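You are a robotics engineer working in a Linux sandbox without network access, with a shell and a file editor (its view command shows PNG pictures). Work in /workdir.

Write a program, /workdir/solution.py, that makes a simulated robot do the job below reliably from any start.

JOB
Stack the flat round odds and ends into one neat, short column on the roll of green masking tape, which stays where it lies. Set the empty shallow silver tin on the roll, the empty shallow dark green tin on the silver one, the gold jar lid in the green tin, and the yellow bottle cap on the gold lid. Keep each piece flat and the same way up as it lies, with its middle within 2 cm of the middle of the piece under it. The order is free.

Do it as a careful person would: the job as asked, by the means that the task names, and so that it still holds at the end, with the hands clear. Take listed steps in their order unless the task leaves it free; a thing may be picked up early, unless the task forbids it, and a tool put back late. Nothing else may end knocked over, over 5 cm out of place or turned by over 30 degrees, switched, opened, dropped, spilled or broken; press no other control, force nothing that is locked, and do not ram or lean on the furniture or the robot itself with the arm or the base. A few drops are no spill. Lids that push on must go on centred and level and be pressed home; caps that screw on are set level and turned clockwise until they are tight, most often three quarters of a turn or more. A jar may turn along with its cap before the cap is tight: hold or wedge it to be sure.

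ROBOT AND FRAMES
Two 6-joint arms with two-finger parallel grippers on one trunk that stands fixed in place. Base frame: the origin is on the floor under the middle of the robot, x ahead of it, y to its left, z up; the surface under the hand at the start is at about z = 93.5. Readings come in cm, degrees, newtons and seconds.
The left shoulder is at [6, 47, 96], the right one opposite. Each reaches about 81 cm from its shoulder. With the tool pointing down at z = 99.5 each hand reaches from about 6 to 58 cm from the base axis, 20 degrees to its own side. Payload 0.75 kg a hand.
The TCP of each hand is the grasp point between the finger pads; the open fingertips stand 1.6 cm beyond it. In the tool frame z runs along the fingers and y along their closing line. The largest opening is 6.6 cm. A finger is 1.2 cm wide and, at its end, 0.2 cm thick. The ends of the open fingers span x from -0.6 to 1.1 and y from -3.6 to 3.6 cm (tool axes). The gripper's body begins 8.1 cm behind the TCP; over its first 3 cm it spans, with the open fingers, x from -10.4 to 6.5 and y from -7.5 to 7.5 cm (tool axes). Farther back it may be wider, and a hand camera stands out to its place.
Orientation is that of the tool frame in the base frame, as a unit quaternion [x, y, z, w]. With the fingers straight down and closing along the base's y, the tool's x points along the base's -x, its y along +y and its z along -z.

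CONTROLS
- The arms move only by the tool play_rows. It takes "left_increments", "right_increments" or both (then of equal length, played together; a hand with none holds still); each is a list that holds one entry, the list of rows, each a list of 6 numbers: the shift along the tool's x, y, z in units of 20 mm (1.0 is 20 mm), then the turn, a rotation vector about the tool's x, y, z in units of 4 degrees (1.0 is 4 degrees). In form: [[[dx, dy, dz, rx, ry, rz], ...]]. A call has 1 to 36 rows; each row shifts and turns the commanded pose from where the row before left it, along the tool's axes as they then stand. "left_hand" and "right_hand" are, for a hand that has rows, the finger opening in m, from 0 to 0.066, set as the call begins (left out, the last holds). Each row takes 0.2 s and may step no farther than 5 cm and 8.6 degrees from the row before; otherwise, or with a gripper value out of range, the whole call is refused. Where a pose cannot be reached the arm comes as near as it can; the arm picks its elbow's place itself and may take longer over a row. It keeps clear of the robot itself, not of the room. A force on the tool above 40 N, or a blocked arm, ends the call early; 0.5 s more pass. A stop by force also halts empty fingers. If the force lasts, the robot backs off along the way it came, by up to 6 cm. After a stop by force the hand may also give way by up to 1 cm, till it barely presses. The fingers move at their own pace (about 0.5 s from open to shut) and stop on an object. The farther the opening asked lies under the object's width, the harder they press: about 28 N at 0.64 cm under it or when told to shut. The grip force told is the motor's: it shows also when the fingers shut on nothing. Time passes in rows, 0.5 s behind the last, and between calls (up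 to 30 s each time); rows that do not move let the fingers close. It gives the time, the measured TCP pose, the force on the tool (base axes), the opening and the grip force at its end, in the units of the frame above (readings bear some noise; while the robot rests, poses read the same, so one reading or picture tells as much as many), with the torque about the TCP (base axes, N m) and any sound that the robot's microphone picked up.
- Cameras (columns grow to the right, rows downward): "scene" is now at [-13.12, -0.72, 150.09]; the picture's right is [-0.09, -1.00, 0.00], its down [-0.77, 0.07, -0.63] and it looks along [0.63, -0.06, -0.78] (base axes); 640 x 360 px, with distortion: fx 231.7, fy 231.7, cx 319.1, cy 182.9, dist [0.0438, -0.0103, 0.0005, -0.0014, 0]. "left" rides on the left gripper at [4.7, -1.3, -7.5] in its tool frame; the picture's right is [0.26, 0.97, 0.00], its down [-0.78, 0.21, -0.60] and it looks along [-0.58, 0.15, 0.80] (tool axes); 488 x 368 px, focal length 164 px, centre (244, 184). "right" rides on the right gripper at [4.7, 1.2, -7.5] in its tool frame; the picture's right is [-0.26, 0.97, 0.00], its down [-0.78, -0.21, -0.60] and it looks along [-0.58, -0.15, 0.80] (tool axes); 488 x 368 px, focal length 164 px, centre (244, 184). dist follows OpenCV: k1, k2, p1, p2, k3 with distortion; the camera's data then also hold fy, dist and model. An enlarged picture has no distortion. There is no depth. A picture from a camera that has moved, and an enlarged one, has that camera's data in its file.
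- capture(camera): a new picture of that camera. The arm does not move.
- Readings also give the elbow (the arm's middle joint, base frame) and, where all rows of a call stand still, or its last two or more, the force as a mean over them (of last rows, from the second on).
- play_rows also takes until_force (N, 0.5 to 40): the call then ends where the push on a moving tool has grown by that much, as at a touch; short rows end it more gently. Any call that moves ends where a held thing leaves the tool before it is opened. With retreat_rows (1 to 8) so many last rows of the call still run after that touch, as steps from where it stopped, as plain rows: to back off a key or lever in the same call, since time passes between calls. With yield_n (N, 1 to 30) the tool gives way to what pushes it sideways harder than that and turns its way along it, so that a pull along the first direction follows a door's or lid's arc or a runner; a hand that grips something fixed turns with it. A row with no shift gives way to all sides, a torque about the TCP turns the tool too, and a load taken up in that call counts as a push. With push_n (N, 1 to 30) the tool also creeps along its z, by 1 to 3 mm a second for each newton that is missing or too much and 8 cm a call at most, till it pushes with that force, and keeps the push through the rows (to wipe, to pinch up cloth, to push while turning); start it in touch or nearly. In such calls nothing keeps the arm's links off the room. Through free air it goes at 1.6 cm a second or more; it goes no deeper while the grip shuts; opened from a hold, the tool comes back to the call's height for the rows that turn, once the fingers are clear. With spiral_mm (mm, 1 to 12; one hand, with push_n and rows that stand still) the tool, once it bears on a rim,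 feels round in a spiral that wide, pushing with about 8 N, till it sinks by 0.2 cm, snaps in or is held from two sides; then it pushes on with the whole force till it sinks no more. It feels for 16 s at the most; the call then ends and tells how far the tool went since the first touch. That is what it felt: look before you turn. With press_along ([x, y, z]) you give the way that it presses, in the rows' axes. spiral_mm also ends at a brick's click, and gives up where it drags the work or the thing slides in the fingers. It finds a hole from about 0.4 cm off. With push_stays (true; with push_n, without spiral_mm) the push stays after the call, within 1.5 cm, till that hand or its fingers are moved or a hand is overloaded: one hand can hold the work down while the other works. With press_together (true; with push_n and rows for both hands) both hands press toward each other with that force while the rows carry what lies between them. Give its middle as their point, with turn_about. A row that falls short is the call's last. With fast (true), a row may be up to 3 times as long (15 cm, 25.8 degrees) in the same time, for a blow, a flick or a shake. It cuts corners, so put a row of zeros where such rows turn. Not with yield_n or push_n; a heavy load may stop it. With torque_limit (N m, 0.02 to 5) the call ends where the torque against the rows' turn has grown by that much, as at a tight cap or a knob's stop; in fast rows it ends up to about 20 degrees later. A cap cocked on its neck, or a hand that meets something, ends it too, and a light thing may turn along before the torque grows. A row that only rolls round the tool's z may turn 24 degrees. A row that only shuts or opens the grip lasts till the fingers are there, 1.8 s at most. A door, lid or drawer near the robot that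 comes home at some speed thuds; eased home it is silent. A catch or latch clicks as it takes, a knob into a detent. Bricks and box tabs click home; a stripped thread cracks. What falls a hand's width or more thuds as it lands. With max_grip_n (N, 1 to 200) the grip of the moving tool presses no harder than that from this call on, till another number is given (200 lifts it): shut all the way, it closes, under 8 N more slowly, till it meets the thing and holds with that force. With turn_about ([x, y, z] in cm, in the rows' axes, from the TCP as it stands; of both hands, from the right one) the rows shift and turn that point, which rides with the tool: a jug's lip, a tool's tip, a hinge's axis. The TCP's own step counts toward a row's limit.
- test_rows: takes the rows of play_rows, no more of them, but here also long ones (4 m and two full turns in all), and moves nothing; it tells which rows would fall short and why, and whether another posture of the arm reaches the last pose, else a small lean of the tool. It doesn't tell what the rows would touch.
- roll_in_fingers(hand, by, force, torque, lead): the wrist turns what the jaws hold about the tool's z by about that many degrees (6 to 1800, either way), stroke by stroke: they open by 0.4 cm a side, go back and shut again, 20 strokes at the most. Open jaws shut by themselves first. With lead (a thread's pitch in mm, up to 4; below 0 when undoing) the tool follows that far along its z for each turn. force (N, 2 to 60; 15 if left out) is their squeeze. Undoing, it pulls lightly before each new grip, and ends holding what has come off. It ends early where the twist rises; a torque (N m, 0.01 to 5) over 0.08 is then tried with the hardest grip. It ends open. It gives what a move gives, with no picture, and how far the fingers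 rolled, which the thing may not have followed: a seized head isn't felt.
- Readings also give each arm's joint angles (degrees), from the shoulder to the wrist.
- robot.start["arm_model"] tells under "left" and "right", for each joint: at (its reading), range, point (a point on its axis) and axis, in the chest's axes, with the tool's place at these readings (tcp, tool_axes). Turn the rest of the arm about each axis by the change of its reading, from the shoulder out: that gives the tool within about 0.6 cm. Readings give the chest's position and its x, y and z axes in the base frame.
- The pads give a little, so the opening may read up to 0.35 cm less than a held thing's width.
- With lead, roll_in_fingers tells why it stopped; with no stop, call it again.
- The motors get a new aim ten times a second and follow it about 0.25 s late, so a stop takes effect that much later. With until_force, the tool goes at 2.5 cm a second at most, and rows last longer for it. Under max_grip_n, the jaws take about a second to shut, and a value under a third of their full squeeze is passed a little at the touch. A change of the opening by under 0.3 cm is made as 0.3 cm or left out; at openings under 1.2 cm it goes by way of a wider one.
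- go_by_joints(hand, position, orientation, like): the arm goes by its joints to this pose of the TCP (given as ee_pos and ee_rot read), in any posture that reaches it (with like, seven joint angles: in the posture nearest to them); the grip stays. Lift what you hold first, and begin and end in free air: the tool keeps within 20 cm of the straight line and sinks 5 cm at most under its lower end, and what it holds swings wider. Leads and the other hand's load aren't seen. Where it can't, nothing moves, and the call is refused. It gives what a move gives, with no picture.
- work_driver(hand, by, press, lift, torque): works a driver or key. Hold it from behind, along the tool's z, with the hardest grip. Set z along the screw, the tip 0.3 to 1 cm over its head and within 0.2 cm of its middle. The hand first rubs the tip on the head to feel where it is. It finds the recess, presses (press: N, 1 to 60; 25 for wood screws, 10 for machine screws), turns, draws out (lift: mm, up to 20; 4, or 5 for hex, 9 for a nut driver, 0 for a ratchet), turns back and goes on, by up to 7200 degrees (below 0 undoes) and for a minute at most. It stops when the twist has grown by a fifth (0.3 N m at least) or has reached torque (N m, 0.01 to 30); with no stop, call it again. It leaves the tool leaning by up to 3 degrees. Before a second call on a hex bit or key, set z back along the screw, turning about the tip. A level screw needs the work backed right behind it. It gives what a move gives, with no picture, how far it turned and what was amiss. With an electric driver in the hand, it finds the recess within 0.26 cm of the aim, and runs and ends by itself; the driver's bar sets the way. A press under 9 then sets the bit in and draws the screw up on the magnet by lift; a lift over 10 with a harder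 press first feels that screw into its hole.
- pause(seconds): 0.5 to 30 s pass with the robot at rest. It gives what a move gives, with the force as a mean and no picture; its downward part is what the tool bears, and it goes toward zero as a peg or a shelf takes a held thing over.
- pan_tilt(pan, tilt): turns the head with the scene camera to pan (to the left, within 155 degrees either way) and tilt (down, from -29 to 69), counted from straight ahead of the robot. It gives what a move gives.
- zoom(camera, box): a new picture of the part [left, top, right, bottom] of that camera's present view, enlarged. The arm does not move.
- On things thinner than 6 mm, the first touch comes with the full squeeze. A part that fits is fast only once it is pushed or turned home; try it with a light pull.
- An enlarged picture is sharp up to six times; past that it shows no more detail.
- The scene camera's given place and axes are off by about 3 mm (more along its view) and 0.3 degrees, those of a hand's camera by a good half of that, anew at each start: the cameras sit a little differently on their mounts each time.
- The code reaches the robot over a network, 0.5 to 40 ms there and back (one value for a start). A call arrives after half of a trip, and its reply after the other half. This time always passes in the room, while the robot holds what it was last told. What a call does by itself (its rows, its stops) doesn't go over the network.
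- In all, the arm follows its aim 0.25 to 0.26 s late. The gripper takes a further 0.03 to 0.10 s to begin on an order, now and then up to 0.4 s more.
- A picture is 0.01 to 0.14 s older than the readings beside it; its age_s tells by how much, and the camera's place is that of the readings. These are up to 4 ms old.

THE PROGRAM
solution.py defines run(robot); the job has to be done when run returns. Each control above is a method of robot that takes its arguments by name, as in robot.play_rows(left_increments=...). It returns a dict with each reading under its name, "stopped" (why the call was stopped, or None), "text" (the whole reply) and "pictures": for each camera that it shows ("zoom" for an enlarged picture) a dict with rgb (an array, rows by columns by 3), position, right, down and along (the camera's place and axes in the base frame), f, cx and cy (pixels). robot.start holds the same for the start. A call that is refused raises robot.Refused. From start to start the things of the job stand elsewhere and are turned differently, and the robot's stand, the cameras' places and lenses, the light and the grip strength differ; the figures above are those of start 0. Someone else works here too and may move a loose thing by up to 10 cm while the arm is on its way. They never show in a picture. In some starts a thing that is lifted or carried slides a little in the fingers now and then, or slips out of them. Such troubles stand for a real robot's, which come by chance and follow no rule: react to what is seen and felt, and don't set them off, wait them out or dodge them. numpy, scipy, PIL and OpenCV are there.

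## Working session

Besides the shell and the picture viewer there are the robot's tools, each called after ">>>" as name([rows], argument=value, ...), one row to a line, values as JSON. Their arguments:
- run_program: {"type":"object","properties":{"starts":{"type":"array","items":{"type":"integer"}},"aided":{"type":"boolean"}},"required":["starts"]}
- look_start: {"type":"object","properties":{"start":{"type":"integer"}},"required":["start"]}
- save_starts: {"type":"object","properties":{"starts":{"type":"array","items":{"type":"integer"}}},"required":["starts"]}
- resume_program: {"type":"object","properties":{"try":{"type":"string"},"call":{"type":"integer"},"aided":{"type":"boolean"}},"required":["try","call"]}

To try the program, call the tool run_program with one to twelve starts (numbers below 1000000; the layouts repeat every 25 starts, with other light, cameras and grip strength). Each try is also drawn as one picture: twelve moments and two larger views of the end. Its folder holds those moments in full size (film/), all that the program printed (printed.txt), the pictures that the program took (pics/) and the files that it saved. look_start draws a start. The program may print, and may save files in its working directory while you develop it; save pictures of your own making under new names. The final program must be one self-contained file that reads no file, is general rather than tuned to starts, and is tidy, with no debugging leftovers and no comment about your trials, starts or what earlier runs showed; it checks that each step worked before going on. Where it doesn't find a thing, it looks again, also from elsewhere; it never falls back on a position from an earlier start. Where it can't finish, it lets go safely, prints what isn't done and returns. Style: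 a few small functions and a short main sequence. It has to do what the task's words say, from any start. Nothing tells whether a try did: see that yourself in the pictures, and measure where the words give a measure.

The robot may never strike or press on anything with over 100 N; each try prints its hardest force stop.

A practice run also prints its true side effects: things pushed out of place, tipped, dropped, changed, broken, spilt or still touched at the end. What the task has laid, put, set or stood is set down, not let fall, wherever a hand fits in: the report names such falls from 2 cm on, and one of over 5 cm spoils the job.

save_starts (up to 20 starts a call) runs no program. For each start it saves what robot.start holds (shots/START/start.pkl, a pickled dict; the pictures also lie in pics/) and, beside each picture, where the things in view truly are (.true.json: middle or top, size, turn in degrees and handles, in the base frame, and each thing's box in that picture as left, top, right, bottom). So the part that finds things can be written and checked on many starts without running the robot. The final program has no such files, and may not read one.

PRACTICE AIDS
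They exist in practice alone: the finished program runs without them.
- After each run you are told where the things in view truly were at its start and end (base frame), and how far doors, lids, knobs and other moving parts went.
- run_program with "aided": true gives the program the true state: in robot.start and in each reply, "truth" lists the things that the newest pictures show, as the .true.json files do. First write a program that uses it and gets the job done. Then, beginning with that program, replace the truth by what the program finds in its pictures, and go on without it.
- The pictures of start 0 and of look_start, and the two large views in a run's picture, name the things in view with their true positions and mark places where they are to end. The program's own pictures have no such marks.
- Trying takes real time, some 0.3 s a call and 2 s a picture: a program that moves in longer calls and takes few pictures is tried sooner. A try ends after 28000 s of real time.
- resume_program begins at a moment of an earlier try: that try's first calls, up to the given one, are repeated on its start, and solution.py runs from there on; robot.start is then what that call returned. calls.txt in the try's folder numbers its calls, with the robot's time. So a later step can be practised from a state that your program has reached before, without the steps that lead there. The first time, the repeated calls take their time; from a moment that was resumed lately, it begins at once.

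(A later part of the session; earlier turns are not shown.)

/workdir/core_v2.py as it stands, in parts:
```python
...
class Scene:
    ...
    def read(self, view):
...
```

>>> run_program(starts=[7000,7026,7052,7078,7104,7130,7156,7182,7208,7234,7260,7286])

```text
start 7000: the program ran to its end; ended at 222 s after 163 calls; force stops 0; side effects: none; picture: runs/020_start7000/film.png
truly, at the start (base frame, cm): tin of key leads middle [39.4, 30.5, 94.5], turned 86.0 degrees; masking tape middle [47.0, 5.0, 94.7], turned -90.0 degrees; green tin middle [34.0, -17.5, 94.5], turned -65.0 degrees; lid middle [38.0, 13.0, 94.2], turned -90.0 degrees; lid middle [38.0, -3.0, 94.1], turned -90.0 degrees; loose bare key middle [55.5, -12.3, 97.3], turned -90.0 degrees; loose bare key middle [58.8, -12.3, 97.3], turned -90.0 degrees; key cradle middle [58.8, -13.5, 95.1], turned -90.0 degrees; loose bare key middle [62.1, -12.3, 97.3], turned -90.0 degrees; mixing cup middle [62.0, 16.0, 97.8], turned -90.0 degrees; kitchen scale tare button middle [58.4, 27.5, 95.4], slid to -0.0 (shut 0.0, open 0.2); glue pot switch middle [66.4, -1.7, 98.2], turned to -14.0 degrees (shut -14.0, open 14.0)
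truly, at the end (base frame, cm): tin of key leads middle [47.0, 5.1, 97.0], turned 67.0 degrees; masking tape middle [47.0, 5.0, 94.7], turned -90.0 degrees; green tin middle [47.2, 5.2, 99.0], turned -56.0 degrees; lid middle [47.2, 5.2, 99.1], turned -89.0 degrees; lid middle [47.2, 5.1, 100.5], turned -89.0 degrees; polishing rag middle [41.2, 59.5, 93.8], its own corners [[30.1, 68.2, 93.8], [32.8, 48.5, 94.1], [52.3, 51.1, 93.9], [49.9, 70.5, 93.8]], 100% lying open; sanding block middle [60.0, 53.0, 95.0], turned -10.0 degrees; white keytop middle [65.0, -48.5, 95.6], turned -90.0 degrees; white keytop middle [65.0, -45.0, 95.6], turned -90.0 degrees; white keytop middle [65.0, -52.0, 95.6], turned -90.0 degrees; white keytop middle [65.0, -55.5, 95.6], turned -90.0 degrees; white keytop middle [65.0, -59.0, 95.6], turned -90.0 degrees; white keytop middle [65.0, -62.5, 95.6], turned -90.0 degrees; keytop rack middle [64.7, -59.0, 95.0], turned -90.0 degrees; white keytop middle [65.0, -66.0, 95.6], turned -90.0 degrees
truly, parts that move: kitchen scale tare button slides from 0 (shut) to 2 (open) mm: -0 at the start, -0 to -0 on the way, -0 at the end; glue pot switch turns from -14 (shut) to 14 (open) degrees: -14 at the start, -14 to -14 on the way, -14 at the end
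Looking again: the green tin has been moved
The column is complete.

start 7026: the program ran to its end; ended at 193 s after 145 calls; force stops 0; side effects: none; picture: runs/020_start7026/film.png
truly, at the start (base frame, cm): tin of key leads middle [39.7, 41.0, 94.5], turned -33.0 degrees; masking tape middle [47.0, 15.0, 94.7], turned -90.0 degrees; green tin middle [33.7, -5.6, 94.5], turned 157.0 degrees; lid middle [38.0, 23.0, 94.2], turned -90.0 degrees; lid middle [38.0, 7.0, 94.1], turned -90.0 degrees; kitchen scale tare button middle [58.4, 37.5, 95.4], slid to -0.0 (shut 0.0, open 0.2); mixing cup middle [62.0, 26.0, 97.8], turned -90.0 degrees; kitchen scale middle [67.0, 43.0, 94.4], turned -90.0 degrees; white keytop middle [65.0, -45.5, 95.6], turned -90.0 degrees; white keytop middle [65.0, -49.0, 95.6], turned -90.0 degrees; polishing rag middle [41.2, 69.5, 93.8], its own corners [[30.1, 78.2, 93.8], [32.8, 58.5, 94.1], [52.3, 61.1, 93.9], [49.9, 80.5, 93.8]], 100% lying open; white keytop middle [65.0, -42.0, 95.6], turned -90.0 degrees; white keytop middle [65.0, -52.5, 95.6], turned -90.0 degrees; white keytop middle [65.0, -38.5, 95.6], turned -90.0 degrees; white keytop middle [65.0, -56.0, 95.6], turned -90.0 degrees; white keytop middle [65.0, -35.0, 95.6], turned -90.0 degrees
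truly, at the end (base frame, cm): tin of key leads middle [47.1, 14.9, 97.0], turned -64.0 degrees; masking tape middle [47.1, 15.0, 94.7], turned -90.0 degrees; green tin middle [46.9, 14.5, 99.0], turned 174.0 degrees; lid middle [46.8, 14.5, 99.1], turned -91.0 degrees; lid middle [46.8, 14.5, 100.5], turned -77.0 degrees; polishing rag middle [41.2, 69.5, 93.8], its own corners [[30.1, 78.2, 93.8], [32.8, 58.5, 94.1], [52.3, 61.1, 93.9], [49.9, 80.5, 93.8]], 100% lying open; white keytop middle [65.0, -45.5, 95.6], turned -90.0 degrees; white keytop middle [65.0, -49.0, 95.6], turned -90.0 degrees; white keytop middle [65.0, -42.0, 95.6], turned -90.0 degrees; white keytop middle [65.0, -52.5, 95.6], turned -90.0 degrees; white keytop middle [65.0, -38.5, 95.6], turned -90.0 degrees; white keytop middle [65.0, -56.0, 95.6], turned -90.0 degrees; sanding block middle [60.0, 63.0, 95.0], turned -10.0 degrees; white keytop middle [65.0, -35.0, 95.6], turned -90.0 degrees; white keytop middle [65.0, -59.5, 95.6], turned -90.0 degrees; keytop rack middle [64.7, -49.0, 95.0], turned -90.0 degrees
truly, parts that move: kitchen scale tare button slides from 0 (shut) to 2 (open) mm: -0 at the start, -0 to -0 on the way, -0 at the end; glue pot switch turns from -14 (shut) to 14 (open) degrees: -14 at the start, -14 to -14 on the way, -14 at the end
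The column is complete.

start 7052: the program ran to its end; ended at 210 s after 153 calls; force stops 0; side effects: none; picture: runs/020_start7052/film.png
truly, at the start (base frame, cm): tin of key leads middle [42.4, 31.8, 94.5], turned -72.0 degrees; masking tape middle [47.0, 5.0, 94.7], turned -90.0 degrees; green tin middle [43.7, -17.5, 94.5], turned 6.0 degrees; lid middle [38.0, 13.0, 94.2], turned -90.0 degrees; lid middle [38.0, -3.0, 94.1], turned -90.0 degrees; loose bare key middle [55.5, -12.3, 97.3], turned -90.0 degrees; kitchen scale tare button middle [58.4, 27.5, 95.4], slid to -0.0 (shut 0.0, open 0.2); mixing cup middle [62.0, 16.0, 97.8], turned -90.0 degrees; loose bare key middle [58.8, -12.3, 97.3], turned -90.0 degrees; key cradle middle [58.8, -13.5, 95.1], turned -90.0 degrees; loose bare key middle [62.1, -12.3, 97.3], turned -90.0 degrees; glue pot switch middle [66.4, -1.7, 98.2], turned to -14.0 degrees (shut -14.0, open 14.0); kitchen scale middle [67.0, 33.0, 94.4], turned -90.0 degrees
truly, at the end (base frame, cm): tin of key leads middle [47.0, 4.9, 97.0], turned -108.0 degrees; masking tape middle [47.0, 5.0, 94.7], turned -90.0 degrees; green tin middle [47.3, 5.2, 99.0], turned 19.0 degrees; lid middle [47.3, 5.2, 99.1], turned -89.0 degrees; lid middle [47.5, 5.2, 100.5], turned -88.0 degrees; polishing rag middle [41.2, 59.5, 93.8], its own corners [[30.1, 68.2, 93.8], [32.8, 48.5, 94.1], [52.3, 51.1, 93.9], [50.0, 70.4, 93.8]], 100% lying open; sanding block middle [60.0, 53.0, 95.0], turned -10.0 degrees; white keytop middle [65.0, -45.0, 95.6], turned -90.0 degrees; white keytop middle [65.0, -48.5, 95.6], turned -90.0 degrees; white keytop middle [65.0, -52.0, 95.6], turned -90.0 degrees; white keytop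 middle [65.0, -55.5, 95.6], turned -90.0 degrees; white keytop middle [65.0, -59.0, 95.6], turned -90.0 degrees; white keytop middle [65.0, -62.5, 95.6], turned -90.0 degrees; keytop rack middle [64.7, -59.0, 95.0], turned -90.0 degrees; white keytop middle [65.0, -66.0, 95.6], turned -90.0 degrees
truly, parts that move: kitchen scale tare button slides from 0 (shut) to 2 (open) mm: -0 at the start, -0 to -0 on the way, -0 at the end; glue pot switch turns from -14 (shut) to 14 (open) degrees: -14 at the start, -14 to -14 on the way, -14 at the end
Looking again: the silver tin has been moved
The column is complete.

start 7078: the program ran to its end; ended at 239 s after 179 calls; force stops 0; side effects: none; picture: runs/020_start7078/film.png
truly, at the start (base frame, cm): tin of key leads middle [48.6, 39.7, 94.5], turned 108.0 degrees; masking tape middle [47.0, 15.0, 94.7], turned -90.0 degrees; green tin middle [45.5, -14.8, 94.5], turned -163.0 degrees; lid middle [38.0, 23.0, 94.2], turned -90.0 degrees; lid middle [38.0, 7.0, 94.1], turned -90.0 degrees; mixing cup middle [62.0, 26.0, 97.8], turned -90.0 degrees; kitchen scale tare button middle [58.4, 37.5, 95.4], slid to -0.0 (shut 0.0, open 0.2); loose bare key middle [55.5, -2.3, 97.3], turned -90.0 degrees; white keytop middle [65.0, -45.5, 95.6], turned -90.0 degrees; white keytop middle [65.0, -49.0, 95.6], turned -90.0 degrees; glue pot switch middle [66.4, 8.3, 98.2], turned to -14.0 degrees (shut -14.0, open 14.0); white keytop middle [65.0, -42.0, 95.6], turned -90.0 degrees; white keytop middle [65.0, -52.5, 95.6], turned -90.0 degrees; white keytop middle [65.0, -38.5, 95.6], turned -90.0 degrees; white keytop middle [65.0, -56.0, 95.6], turned -90.0 degrees; loose bare key middle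 [58.8, -2.3, 97.3], turned -90.0 degrees
truly, at the end (base frame, cm): tin of key leads middle [47.2, 14.9, 97.0], turned 82.0 degrees; masking tape middle [47.0, 15.0, 94.7], turned -90.0 degrees; green tin middle [47.1, 14.8, 99.0], turned -134.0 degrees; lid middle [47.1, 14.8, 99.1], turned -91.0 degrees; lid middle [47.3, 15.0, 100.5], turned -76.0 degrees; polishing rag middle [41.2, 69.5, 93.8], its own corners [[30.1, 78.2, 93.8], [32.8, 58.5, 94.1], [52.3, 61.1, 93.9], [49.9, 80.5, 93.8]], 100% lying open; white keytop middle [65.0, -45.5, 95.6], turned -90.0 degrees; white keytop middle [65.0, -49.0, 95.6], turned -90.0 degrees; white keytop middle [65.0, -42.0, 95.6], turned -90.0 degrees; white keytop middle [65.0, -52.5, 95.6], turned -90.0 degrees; white keytop middle [65.0, -38.5, 95.6], turned -90.0 degrees; white keytop middle [65.0, -56.0, 95.6], turned -90.0 degrees; sanding block middle [60.0, 63.0, 95.0], turned -10.0 degrees; white keytop middle [65.0, -35.0, 95.6], turned -90.0 degrees; white keytop middle [65.0, -59.5, 95.6], turned -90.0 degrees; keytop rack middle [64.7, -49.0, 95.0], turned -90.0 degrees
truly, parts that move: kitchen scale tare button slides from 0 (shut) to 2 (open) mm: -0 at the start, -0 to -0 on the way, -0 at the end; glue pot switch turns from -14 (shut) to 14 (open) degrees: -14 at the start, -14 to -14 on the way, -14 at the end
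The column is complete.

start 7104: the program ran to its end; ended at 198 s after 146 calls; force stops 0; side effects: none; picture: runs/020_start7104/film.png
truly, at the start (base frame, cm): tin of key leads middle [44.5, 18.9, 94.5], turned 81.0 degrees; masking tape middle [42.0, 0.0, 94.7], turned -90.0 degrees; green tin middle [27.1, -18.5, 94.5], turned 85.0 degrees; lid middle [33.0, 8.0, 94.2], turned -90.0 degrees; lid middle [33.0, -8.0, 94.1], turned -90.0 degrees; polishing rag middle [36.2, 54.5, 93.8], its own corners [[25.1, 63.2, 93.8], [27.8, 43.5, 94.1], [47.3, 46.1, 93.9], [45.0, 65.4, 93.8]], 100% lying open; loose bare key middle [50.5, -17.3, 97.3], turned -90.0 degrees; loose bare key middle [53.8, -17.3, 97.3], turned -90.0 degrees; key cradle middle [53.8, -18.5, 95.1], turned -90.0 degrees; loose bare key middle [57.1, -17.3, 97.3], turned -90.0 degrees; glue pot switch middle [61.4, -6.7, 98.2], turned to -14.0 degrees (shut -14.0, open 14.0); sanding block middle [55.0, 48.0, 95.0], turned -10.0 degrees; safety goggles middle [65.6, 91.0, 99.7], turned -70.0 degrees; mixing cup middle [57.0, 11.0, 97.8], turned -90.0 degrees; kitchen scale tare button middle [53.4, 22.5, 95.4], slid to -0.0 (shut 0.0, open 0.2); electric glue pot middle [70.7, -5.0, 99.7], turned -90.0 degrees
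truly, at the end (base frame, cm): tin of key leads middle [42.1, -0.1, 97.0], turned 70.0 degrees; masking tape middle [42.0, 0.0, 94.7], turned -90.0 degrees; green tin middle [41.8, 0.4, 99.0], turned 72.0 degrees; lid middle [41.7, 0.2, 99.1], turned -86.0 degrees; lid middle [41.9, 0.2, 100.5], turned -96.0 degrees; polishing rag middle [36.2, 54.5, 93.8], its own corners [[25.1, 63.2, 93.8], [27.8, 43.5, 94.1], [47.3, 46.1, 93.9], [45.0, 65.4, 93.8]], 100% lying open; sanding block middle [55.0, 48.0, 95.0], turned -10.0 degrees; white keytop middle [60.0, -50.0, 95.6], turned -90.0 degrees; white keytop middle [60.0, -53.5, 95.6], turned -90.0 degrees; white keytop middle [60.0, -57.0, 95.6], turned -90.0 degrees; white keytop middle [60.0, -60.5, 95.6], turned -90.0 degrees; white keytop middle [60.0, -64.0, 95.6], turned -90.0 degrees; white keytop middle [60.0, -67.5, 95.6], turned -90.0 degrees; loose bare key middle [50.5, -17.3, 97.3], turned -90.0 degrees; keytop rack middle [59.7, -64.0, 95.0], turned -90.0 degrees; white keytop middle [60.0, -71.0, 95.6], turned -90.0 degrees
truly, parts that move: glue pot switch turns from -14 (shut) to 14 (open) degrees: -14 at the start, -14 to -14 on the way, -14 at the end; kitchen scale tare button slides from 0 (shut) to 2 (open) mm: -0 at the start, -0 to -0 on the way, -0 at the end
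The column is complete.

start 7130: the program ran to its end; ended at 204 s after 157 calls; force stops 0; side effects: none; picture: runs/020_start7130/film.png
truly, at the start (base frame, cm): tin of key leads middle [34.3, 42.6, 94.5], turned 32.0 degrees; masking tape middle [42.0, 15.0, 94.7], turned -90.0 degrees; green tin middle [30.8, -3.6, 94.5], turned 99.0 degrees; lid middle [33.0, 23.0, 94.2], turned -90.0 degrees; lid middle [33.0, 7.0, 94.1], turned -90.0 degrees; white keytop middle [60.0, -45.5, 95.6], turned -90.0 degrees; white keytop middle [60.0, -49.0, 95.6], turned -90.0 degrees; white keytop middle [60.0, -42.0, 95.6], turned -90.0 degrees; white keytop middle [60.0, -52.5, 95.6], turned -90.0 degrees; white keytop middle [60.0, -38.5, 95.6], turned -90.0 degrees; white keytop middle [60.0, -56.0, 95.6], turned -90.0 degrees; white keytop middle [60.0, -35.0, 95.6], turned -90.0 degrees; white keytop middle [60.0, -59.5, 95.6], turned -90.0 degrees; keytop rack middle [59.7, -49.0, 95.0], turned -90.0 degrees; white keytop middle [60.0, -63.0, 95.6], turned -90.0 degrees; mixing cup middle [57.0, 26.0, 97.8], turned -90.0 degrees
truly, at the end (base frame, cm): tin of key leads middle [42.1, 15.0, 97.0], turned 11.0 degrees; masking tape middle [42.0, 15.0, 94.7], turned -90.0 degrees; green tin middle [42.1, 14.8, 99.0], turned 116.0 degrees; lid middle [42.1, 14.7, 99.1], turned -90.0 degrees; lid middle [42.3, 14.6, 100.5], turned -76.0 degrees; polishing rag middle [36.2, 69.5, 93.8], its own corners [[25.1, 78.2, 93.8], [27.8, 58.5, 94.1], [47.3, 61.1, 93.9], [44.9, 80.5, 93.8]], 100% lying open; white keytop middle [60.0, -45.5, 95.6], turned -90.0 degrees; white keytop middle [60.0, -49.0, 95.6], turned -90.0 degrees; white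 keytop middle [60.0, -42.0, 95.6], turned -90.0 degrees; white keytop middle [60.0, -52.5, 95.6], turned -90.0 degrees; white keytop middle [60.0, -38.5, 95.6], turned -90.0 degrees; white keytop middle [60.0, -56.0, 95.6], turned -90.0 degrees; sanding block middle [55.0, 63.0, 95.0], turned -10.0 degrees; white keytop middle [60.0, -35.0, 95.6], turned -90.0 degrees; white keytop middle [60.0, -59.5, 95.6], turned -90.0 degrees; keytop rack middle [59.7, -49.0, 95.0], turned -90.0 degrees
truly, parts that move: kitchen scale tare button slides from 0 (shut) to 2 (open) mm: -0 at the start, -0 to -0 on the way, -0 at the end; glue pot switch turns from -14 (shut) to 14 (open) degrees: -14 at the start, -14 to -14 on the way, -14 at the end
Looking again: the silver tin is not where it was
The column is complete.

start 7156: the program ran to its end; ended at 209 s after 153 calls; force stops 0; side effects: none; picture: runs/020_start7156/film.png
truly, at the start (base frame, cm): tin of key leads middle [47.8, 21.6, 94.5], turned -49.0 degrees; masking tape middle [52.0, 0.0, 94.7], turned -90.0 degrees; green tin middle [48.1, -26.5, 94.5], turned -47.0 degrees; lid middle [43.0, 8.0, 94.2], turned -90.0 degrees; lid middle [43.0, -8.0, 94.1], turned -90.0 degrees; polishing rag middle [46.2, 54.5, 93.8], its own corners [[35.1, 63.2, 93.8], [37.8, 43.5, 94.1], [57.3, 46.1, 93.9], [55.0, 65.4, 93.8]], 100% lying open; loose bare key middle [60.5, -17.3, 97.3], turned -90.0 degrees; loose bare key middle [63.8, -17.3, 97.3], turned -90.0 degrees; sanding block middle [65.0, 48.0, 95.0], turned -10.0 degrees; key cradle middle [63.8, -18.5, 95.1], turned -90.0 degrees; safety goggles middle [75.6, 91.0, 99.7], turned -70.0 degrees; loose bare key middle [67.1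, -17.3, 97.3], turned -90.0 degrees
truly, at the end (base frame, cm): tin of key leads middle [52.4, 0.0, 97.0], turned -61.0 degrees; masking tape middle [52.0, 0.0, 94.7], turned -90.0 degrees; green tin middle [52.5, 0.1, 99.0], turned -23.0 degrees; lid middle [52.5, 0.3, 99.1], turned -91.0 degrees; lid middle [52.7, 0.4, 100.5], turned -104.0 degrees; polishing rag middle [46.2, 54.5, 93.8], its own corners [[35.1, 63.2, 93.8], [37.8, 43.5, 94.1], [57.3, 46.1, 93.9], [55.0, 65.4, 93.8]], 100% lying open; sanding block middle [65.0, 48.0, 95.0], turned -10.0 degrees; white keytop middle [70.0, -50.0, 95.6], turned -90.0 degrees; white keytop middle [70.0, -53.5, 95.6], turned -90.0 degrees; white keytop middle [70.0, -57.0, 95.6], turned -90.0 degrees
truly, parts that move: glue pot switch turns from -14 (shut) to 14 (open) degrees: -14 at the start, -14 to -14 on the way, -14 at the end; kitchen scale tare button slides from 0 (shut) to 2 (open) mm: -0 at the start, -0 to -0 on the way, -0 at the end
The column is complete.

start 7182: the program ran to its end; ended at 243 s after 182 calls; force stops 0; side effects: none; picture: runs/020_start7182/film.png
truly, at the start (base frame, cm): tin of key leads middle [43.9, 15.5, 94.5], turned 61.0 degrees; masking tape middle [47.0, -15.0, 94.7], turned -90.0 degrees; green tin middle [37.4, -33.2, 94.5], turned 26.0 degrees; lid middle [38.0, -7.0, 94.2], turned -90.0 degrees; lid middle [38.0, -23.0, 94.1], turned -90.0 degrees; kitchen scale tare button middle [58.4, 7.5, 95.4], slid to -0.0 (shut 0.0, open 0.2); loose bare key middle [55.5, -32.3, 97.3], turned -90.0 degrees; mixing cup middle [62.0, -4.0, 97.8], turned -90.0 degrees; loose bare key middle [58.8, -32.3, 97.3], turned -90.0 degrees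; key cradle middle [58.8, -33.5, 95.1], turned -90.0 degrees; loose bare key middle [62.1, -32.3, 97.3], turned -90.0 degrees; polishing rag middle [41.2, 39.5, 93.8], its own corners [[30.1, 48.2, 93.8], [32.8, 28.5, 94.1], [52.3, 31.1, 93.9], [49.9, 50.5, 93.8]], 100% lying open; kitchen scale middle [67.0, 13.0, 94.4], turned -90.0 degrees; glue pot switch middle [66.4, -21.7, 98.2], turned to -14.0 degrees (shut -14.0, open 14.0)
truly, at the end (base frame, cm): tin of key leads middle [47.3, -14.8, 97.0], turned 30.0 degrees; masking tape middle [47.1, -15.0, 94.7], turned -90.0 degrees; green tin middle [47.2, -15.0, 99.0], turned 38.0 degrees; lid middle [47.4, -15.2, 99.1], turned -103.0 degrees; lid middle [47.5, -15.2, 100.5], turned -94.0 degrees; polishing rag middle [41.2, 39.5, 93.8], its own corners [[30.1, 48.2, 93.8], [32.8, 28.5, 94.1], [52.3, 31.1, 93.9], [49.9, 50.5, 93.8]], 100% lying open; loose bare key middle [55.5, -32.3, 97.3], turned -90.0 degrees; loose bare key middle [58.8, -32.3, 97.3], turned -90.0 degrees; key cradle middle [58.8, -33.5, 95.1], turned -90.0 degrees; sanding block middle [60.0, 33.0, 95.0], turned -10.0 degrees; loose bare key middle [62.1, -32.3, 97.3], turned -90.0 degrees; white keytop middle [65.0, -65.0, 95.6], turned -90.0 degrees; white keytop middle [65.0, -68.5, 95.6], turned -90.0 degrees
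truly, parts that move: kitchen scale tare button slides from 0 (shut) to 2 (open) mm: -0 at the start, -0 to -0 on the way, -0 at the end; glue pot switch turns from -14 (shut) to 14 (open) degrees: -14 at the start, -14 to -14 on the way, -14 at the end
The column is complete.

start 7208: the program ran to its end; ended at 203 s after 152 calls; force stops 0; side effects: none; picture: runs/020_start7208/film.png
truly, at the start (base frame, cm): tin of key leads middle [46.5, 44.8, 94.5], turned -170.0 degrees; masking tape middle [52.0, 15.0, 94.7], turned -90.0 degrees; green tin middle [51.8, -8.3, 94.5], turned -164.0 degrees; lid middle [43.0, 23.0, 94.2], turned -90.0 degrees; lid middle [43.0, 7.0, 94.1], turned -90.0 degrees; kitchen scale tare button middle [63.4, 37.5, 95.4], slid to -0.0 (shut 0.0, open 0.2); polishing rag middle [46.2, 69.5, 93.8], its own corners [[35.1, 78.2, 93.8], [37.8, 58.5, 94.1], [57.3, 61.1, 93.9], [54.9, 80.5, 93.8]], 100% lying open; mixing cup middle [67.0, 26.0, 97.8], turned -90.0 degrees; sanding block middle [65.0, 63.0, 95.0], turned -10.0 degrees; kitchen scale middle [72.0, 43.0, 94.4], turned -90.0 degrees; white keytop middle [70.0, -45.5, 95.6], turned -90.0 degrees; white keytop middle [70.0, -49.0, 95.6], turned -90.0 degrees; white keytop middle [70.0, -42.0, 95.6], turned -90.0 degrees; white keytop middle [70.0, -52.5, 95.6], turned -90.0 degrees; white keytop middle [70.0, -38.5, 95.6], turned -90.0 degrees; white keytop middle [70.0, -56.0, 95.6], turned -90.0 degrees
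truly, at the end (base frame, cm): tin of key leads middle [52.5, 15.2, 97.0], turned 157.0 degrees; masking tape middle [52.0, 15.0, 94.7], turned -90.0 degrees; green tin middle [53.0, 15.8, 99.0], turned -132.0 degrees; lid middle [53.1, 16.0, 99.1], turned -89.0 degrees; lid middle [53.3, 16.0, 100.5], turned -74.0 degrees; polishing rag middle [46.2, 69.5, 93.8], its own corners [[35.1, 78.2, 93.8], [37.8, 58.5, 94.1], [57.3, 61.1, 93.9], [54.9, 80.5, 93.8]], 100% lying open; white keytop middle [70.0, -45.5, 95.6], turned -90.0 degrees; white keytop middle [70.0, -49.0, 95.6], turned -90.0 degrees; white keytop middle [70.0, -42.0, 95.6], turned -90.0 degrees; white keytop middle [70.0, -52.5, 95.6], turned -90.0 degrees; sanding block middle [65.0, 63.0, 95.0], turned -10.0 degrees; white keytop middle [70.0, -38.5, 95.6], turned -90.0 degrees; white keytop middle [70.0, -56.0, 95.6], turned -90.0 degrees
truly, parts that move: kitchen scale tare button slides from 0 (shut) to 2 (open) mm: -0 at the start, -0 to -0 on the way, -0 at the end; glue pot switch turns from -14 (shut) to 14 (open) degrees: -14 at the start, -14 to -14 on the way, -14 at the end
The column is complete.

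start 7234: the program ran to its end; ended at 211 s after 157 calls; force stops 0; side effects: none; picture: runs/020_start7234/film.png
truly, at the start (base frame, cm): tin of key leads middle [51.5, 21.6, 94.5], turned 25.0 degrees; masking tape middle [52.0, 0.0, 94.7], turned -90.0 degrees; green tin middle [43.0, -27.4, 94.5], turned 2.0 degrees; lid middle [43.0, 8.0, 94.2], turned -90.0 degrees; lid middle [43.0, -8.0, 94.1], turned -90.0 degrees; polishing rag middle [46.2, 54.5, 93.8], its own corners [[35.1, 63.2, 93.8], [37.8, 43.5, 94.1], [57.3, 46.1, 93.9], [54.9, 65.5, 93.8]], 100% lying open; loose bare key middle [60.5, -17.3, 97.3], turned -90.0 degrees; loose bare key middle [63.8, -17.3, 97.3], turned -90.0 degrees; key cradle middle [63.8, -18.5, 95.1], turned -90.0 degrees; loose bare key middle [67.1, -17.3, 97.3], turned -90.0 degrees; glue pot switch middle [71.4, -6.7, 98.2], turned to -14.0 degrees (shut -14.0, open 14.0)
truly, at the end (base frame, cm): tin of key leads middle [51.9, -0.2, 97.0], turned -2.0 degrees; masking tape middle [52.0, 0.0, 94.7], turned -90.0 degrees; green tin middle [51.9, 0.0, 99.0], turned 14.0 degrees; lid middle [52.1, -0.2, 99.1], turned -79.0 degrees; lid middle [52.2, 0.0, 100.5], turned -102.0 degrees; polishing rag middle [46.2, 54.5, 93.8], its own corners [[35.1, 63.2, 93.8], [37.8, 43.5, 94.1], [57.3, 46.1, 93.9], [54.9, 65.5, 93.8]], 100% lying open; sanding block middle [65.0, 48.0, 95.0], turned -10.0 degrees; white keytop middle [70.0, -50.0, 95.6], turned -90.0 degrees; white keytop middle [70.0, -53.5, 95.6], turned -90.0 degrees; white keytop middle [70.0, -57.0, 95.6], turned -90.0 degrees
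truly, parts that move: glue pot switch turns from -14 (shut) to 14 (open) degrees: -14 at the start, -14 to -14 on the way, -14 at the end; kitchen scale tare button slides from 0 (shut) to 2 (open) mm: -0 at the start, -0 to -0 on the way, -0 at the end
The column is complete.

start 7260: the program ran to its end; ended at 233 s after 171 calls; force stops 0; side effects: none; picture: runs/020_start7260/film.png
truly, at the start (base frame, cm): tin of key leads middle [48.8, 23.5, 94.5], turned 87.0 degrees; masking tape middle [47.0, 5.0, 94.7], turned -90.0 degrees; green tin middle [44.0, -25.0, 94.5], turned 79.0 degrees; lid middle [38.0, 13.0, 94.2], turned -90.0 degrees; lid middle [38.0, -3.0, 94.1], turned -90.0 degrees; loose bare key middle [55.5, -12.3, 97.3], turned -90.0 degrees; loose bare key middle [58.8, -12.3, 97.3], turned -90.0 degrees; key cradle middle [58.8, -13.5, 95.1], turned -90.0 degrees; loose bare key middle [62.1, -12.3, 97.3], turned -90.0 degrees; mixing cup middle [62.0, 16.0, 97.8], turned -90.0 degrees; glue pot switch middle [66.4, -1.7, 98.2], turned to -14.0 degrees (shut -14.0, open 14.0)
truly, at the end (base frame, cm): tin of key leads middle [46.9, 5.0, 97.0], turned 58.0 degrees; masking tape middle [47.0, 5.0, 94.7], turned -90.0 degrees; green tin middle [46.9, 4.8, 99.0], turned 99.0 degrees; lid middle [46.9, 4.6, 99.1], turned -89.0 degrees; lid middle [46.9, 4.5, 100.5], turned -89.0 degrees; polishing rag middle [41.2, 59.5, 93.8], its own corners [[30.1, 68.2, 93.8], [32.8, 48.5, 94.1], [52.3, 51.1, 93.9], [49.9, 70.5, 93.8]], 100% lying open; sanding block middle [60.0, 53.0, 95.0], turned -10.0 degrees; white keytop middle [65.0, -48.5, 95.6], turned -90.0 degrees; white keytop middle [65.0, -45.0, 95.6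], turned -90.0 degrees; white keytop middle [65.0, -52.0, 95.6], turned -90.0 degrees; white keytop middle [65.0, -55.5, 95.6], turned -90.0 degrees; white keytop middle [65.0, -59.0, 95.6], turned -90.0 degrees; white keytop middle [65.0, -62.5, 95.6], turned -90.0 degrees; keytop rack middle [64.7, -59.0, 95.0], turned -90.0 degrees; white keytop middle [65.0, -66.0, 95.6], turned -90.0 degrees
truly, parts that move: glue pot switch turns from -14 (shut) to 14 (open) degrees: -14 at the start, -14 to -14 on the way, -14 at the end; kitchen scale tare button slides from 0 (shut) to 2 (open) mm: -0 at the start, -0 to -0 on the way, -0 at the end
Looking again: the silver tin is not where it was
The column is complete.

start 7286: the program ran to its end; ended at 197 s after 148 calls; force stops 0; side effects: none; picture: runs/020_start7286/film.png
truly, at the start (base frame, cm): tin of key leads middle [33.4, 19.1, 94.5], turned -1.0 degrees; masking tape middle [42.0, 0.0, 94.7], turned -90.0 degrees; green tin middle [39.1, -28.9, 94.5], turned 128.0 degrees; lid middle [33.0, 8.0, 94.2], turned -90.0 degrees; lid middle [33.0, -8.0, 94.1], turned -90.0 degrees; loose bare key middle [50.5, -17.3, 97.3], turned -90.0 degrees; loose bare key middle [53.8, -17.3, 97.3], turned -90.0 degrees; kitchen scale tare button middle [53.4, 22.5, 95.4], slid to -0.0 (shut 0.0, open 0.2); key cradle middle [53.8, -18.5, 95.1], turned -90.0 degrees; mixing cup middle [57.0, 11.0, 97.8], turned -90.0 degrees; loose bare key middle [57.1, -17.3, 97.3], turned -90.0 degrees; glue pot switch middle [61.4, -6.7, 98.2], turned to -14.0 degrees (shut -14.0, open 14.0); kitchen scale middle [62.0, 28.0, 94.4], turned -90.0 degrees; jar of glue pearls middle [68.4, 11.3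, 98.9], turned -121.0 degrees
truly, at the end (base frame, cm): tin of key leads middle [42.0, -0.2, 97.0], turned -14.0 degrees; masking tape middle [42.0, 0.0, 94.7], turned -90.0 degrees; green tin middle [42.4, -0.3, 99.0], turned 153.0 degrees; lid middle [42.2, -0.2, 99.1], turned -87.0 degrees; lid middle [42.4, -0.1, 100.5], turned -91.0 degrees; polishing rag middle [36.2, 54.5, 93.8], its own corners [[25.1, 63.2, 93.8], [27.8, 43.5, 94.1], [47.3, 46.1, 93.9], [45.0, 65.4, 93.8]], 100% lying open; sanding block middle [55.0, 48.0, 95.0], turned -10.0 degrees; white keytop middle [60.0, -50.0, 95.6], turned -90.0 degrees; white keytop middle [60.0, -53.5, 95.6], turned -90.0 degrees; white keytop middle [60.0, -57.0, 95.6], turned -90.0 degrees; white keytop middle [60.0, -60.5, 95.6], turned -90.0 degrees; white keytop middle [60.0, -64.0, 95.6], turned -90.0 degrees; loose bare key middle [50.5, -17.3, 97.3], turned -90.0 degrees; white keytop middle [60.0, -67.5, 95.6], turned -90.0 degrees; kitchen scale tare button middle [53.4, 22.5, 95.4], slid to -0.0 (shut 0.0, open 0.2); keytop rack middle [59.7, -64.0, 95.0], turned -90.0 degrees
truly, parts that move: kitchen scale tare button slides from 0 (shut) to 2 (open) mm: -0 at the start, -0 to -0 on the way, -0 at the end; glue pot switch turns from -14 (shut) to 14 (open) degrees: -14 at the start, -14 to -14 on the way, -14 at the end
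The column is complete.
```

```bash
cd /workdir && cmp core.py solution.py && wc -l solution.py && grep -nE "open\(|pickle|np\.load|imwrite|truth|\.save\(" solution.py; python3 -c "import ast;ast.parse(open('solution.py').read());print('ok')"; tail -60 solution.py
```

```text
961 solution.py
ok
    arm.travel(raised(arm.pose(), 2.5), pace=0.7)


def withdraw(arm):
    """Set whatever the hand still holds back where it came from, and park the arm."""
    if arm.held:
        arm.set_fingers(0, KINDS[arm.held].squeeze)
    if arm.holds():
        grip, arm.error = arm.taken_at
        arm.cross_to(raised(grip, 2.0), max(arm.pose()[2, 3], grip[2, 3]) + 1.5)
        arm.nudge(raised(grip, 1.0))
        arm.touch_down(grip)
        let_go(arm)
    arm.held = None
    arm.park()


# ---------------------------------------------------------------- the job

def look_from_above(arm, scene):
    """Search for loose pieces with the hand's camera, from beside and over the column."""
    toward = unit((scene.things["tape"][:3, 3] - arm.shoulder) * [1, 1, 0])
    axes = tool_axes(np.degrees(np.arctan2(toward[1], toward[0])), 0)
    arm.set_fingers(6.6)
    arm.travel(pose_of(scene.things["tape"][:3, 3] - 6 * toward + 18 * UP, axes))
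    scene.read_loose(arm.look(scene.things, AFTER_TRAVEL))
    arm.park()


def look_around(arms, scene):
    """Look from one place after another until the column and the piece it wants are seen."""
    for pan in (0, 20, -20):
        scene.survey(pan)
        if scene.sees_wanted():
            return
    for arm in arms if scene.things else ():
        look_from_above(arm, scene)
        if scene.sees_wanted():
            return
    raise Retry(f"the {scene.wanted()} is not to be seen")


def run(robot):
    arms = [Arm(robot, side) for side in ("left", "right")]
    scene = Scene(Head(robot))
    for moves_left in range(MOVES, -1, -1):
        try:
            for arm in arms:
                withdraw(arm)
            look_around(arms, scene)
            if scene.wanted() is None:
                print("The column is complete.")
                return
            if moves_left:
                name, plan = plan_step(arms, scene)
                take(plan.arm, name, plan.take, scene)
                put_down(plan.arm, plan.put, plan.goal, scene)
        except (Retry, robot.Refused) as trouble:
            print("Looking again:", trouble)
    print(f"Not done: the column is not right from the {scene.wanted()} up.")
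```

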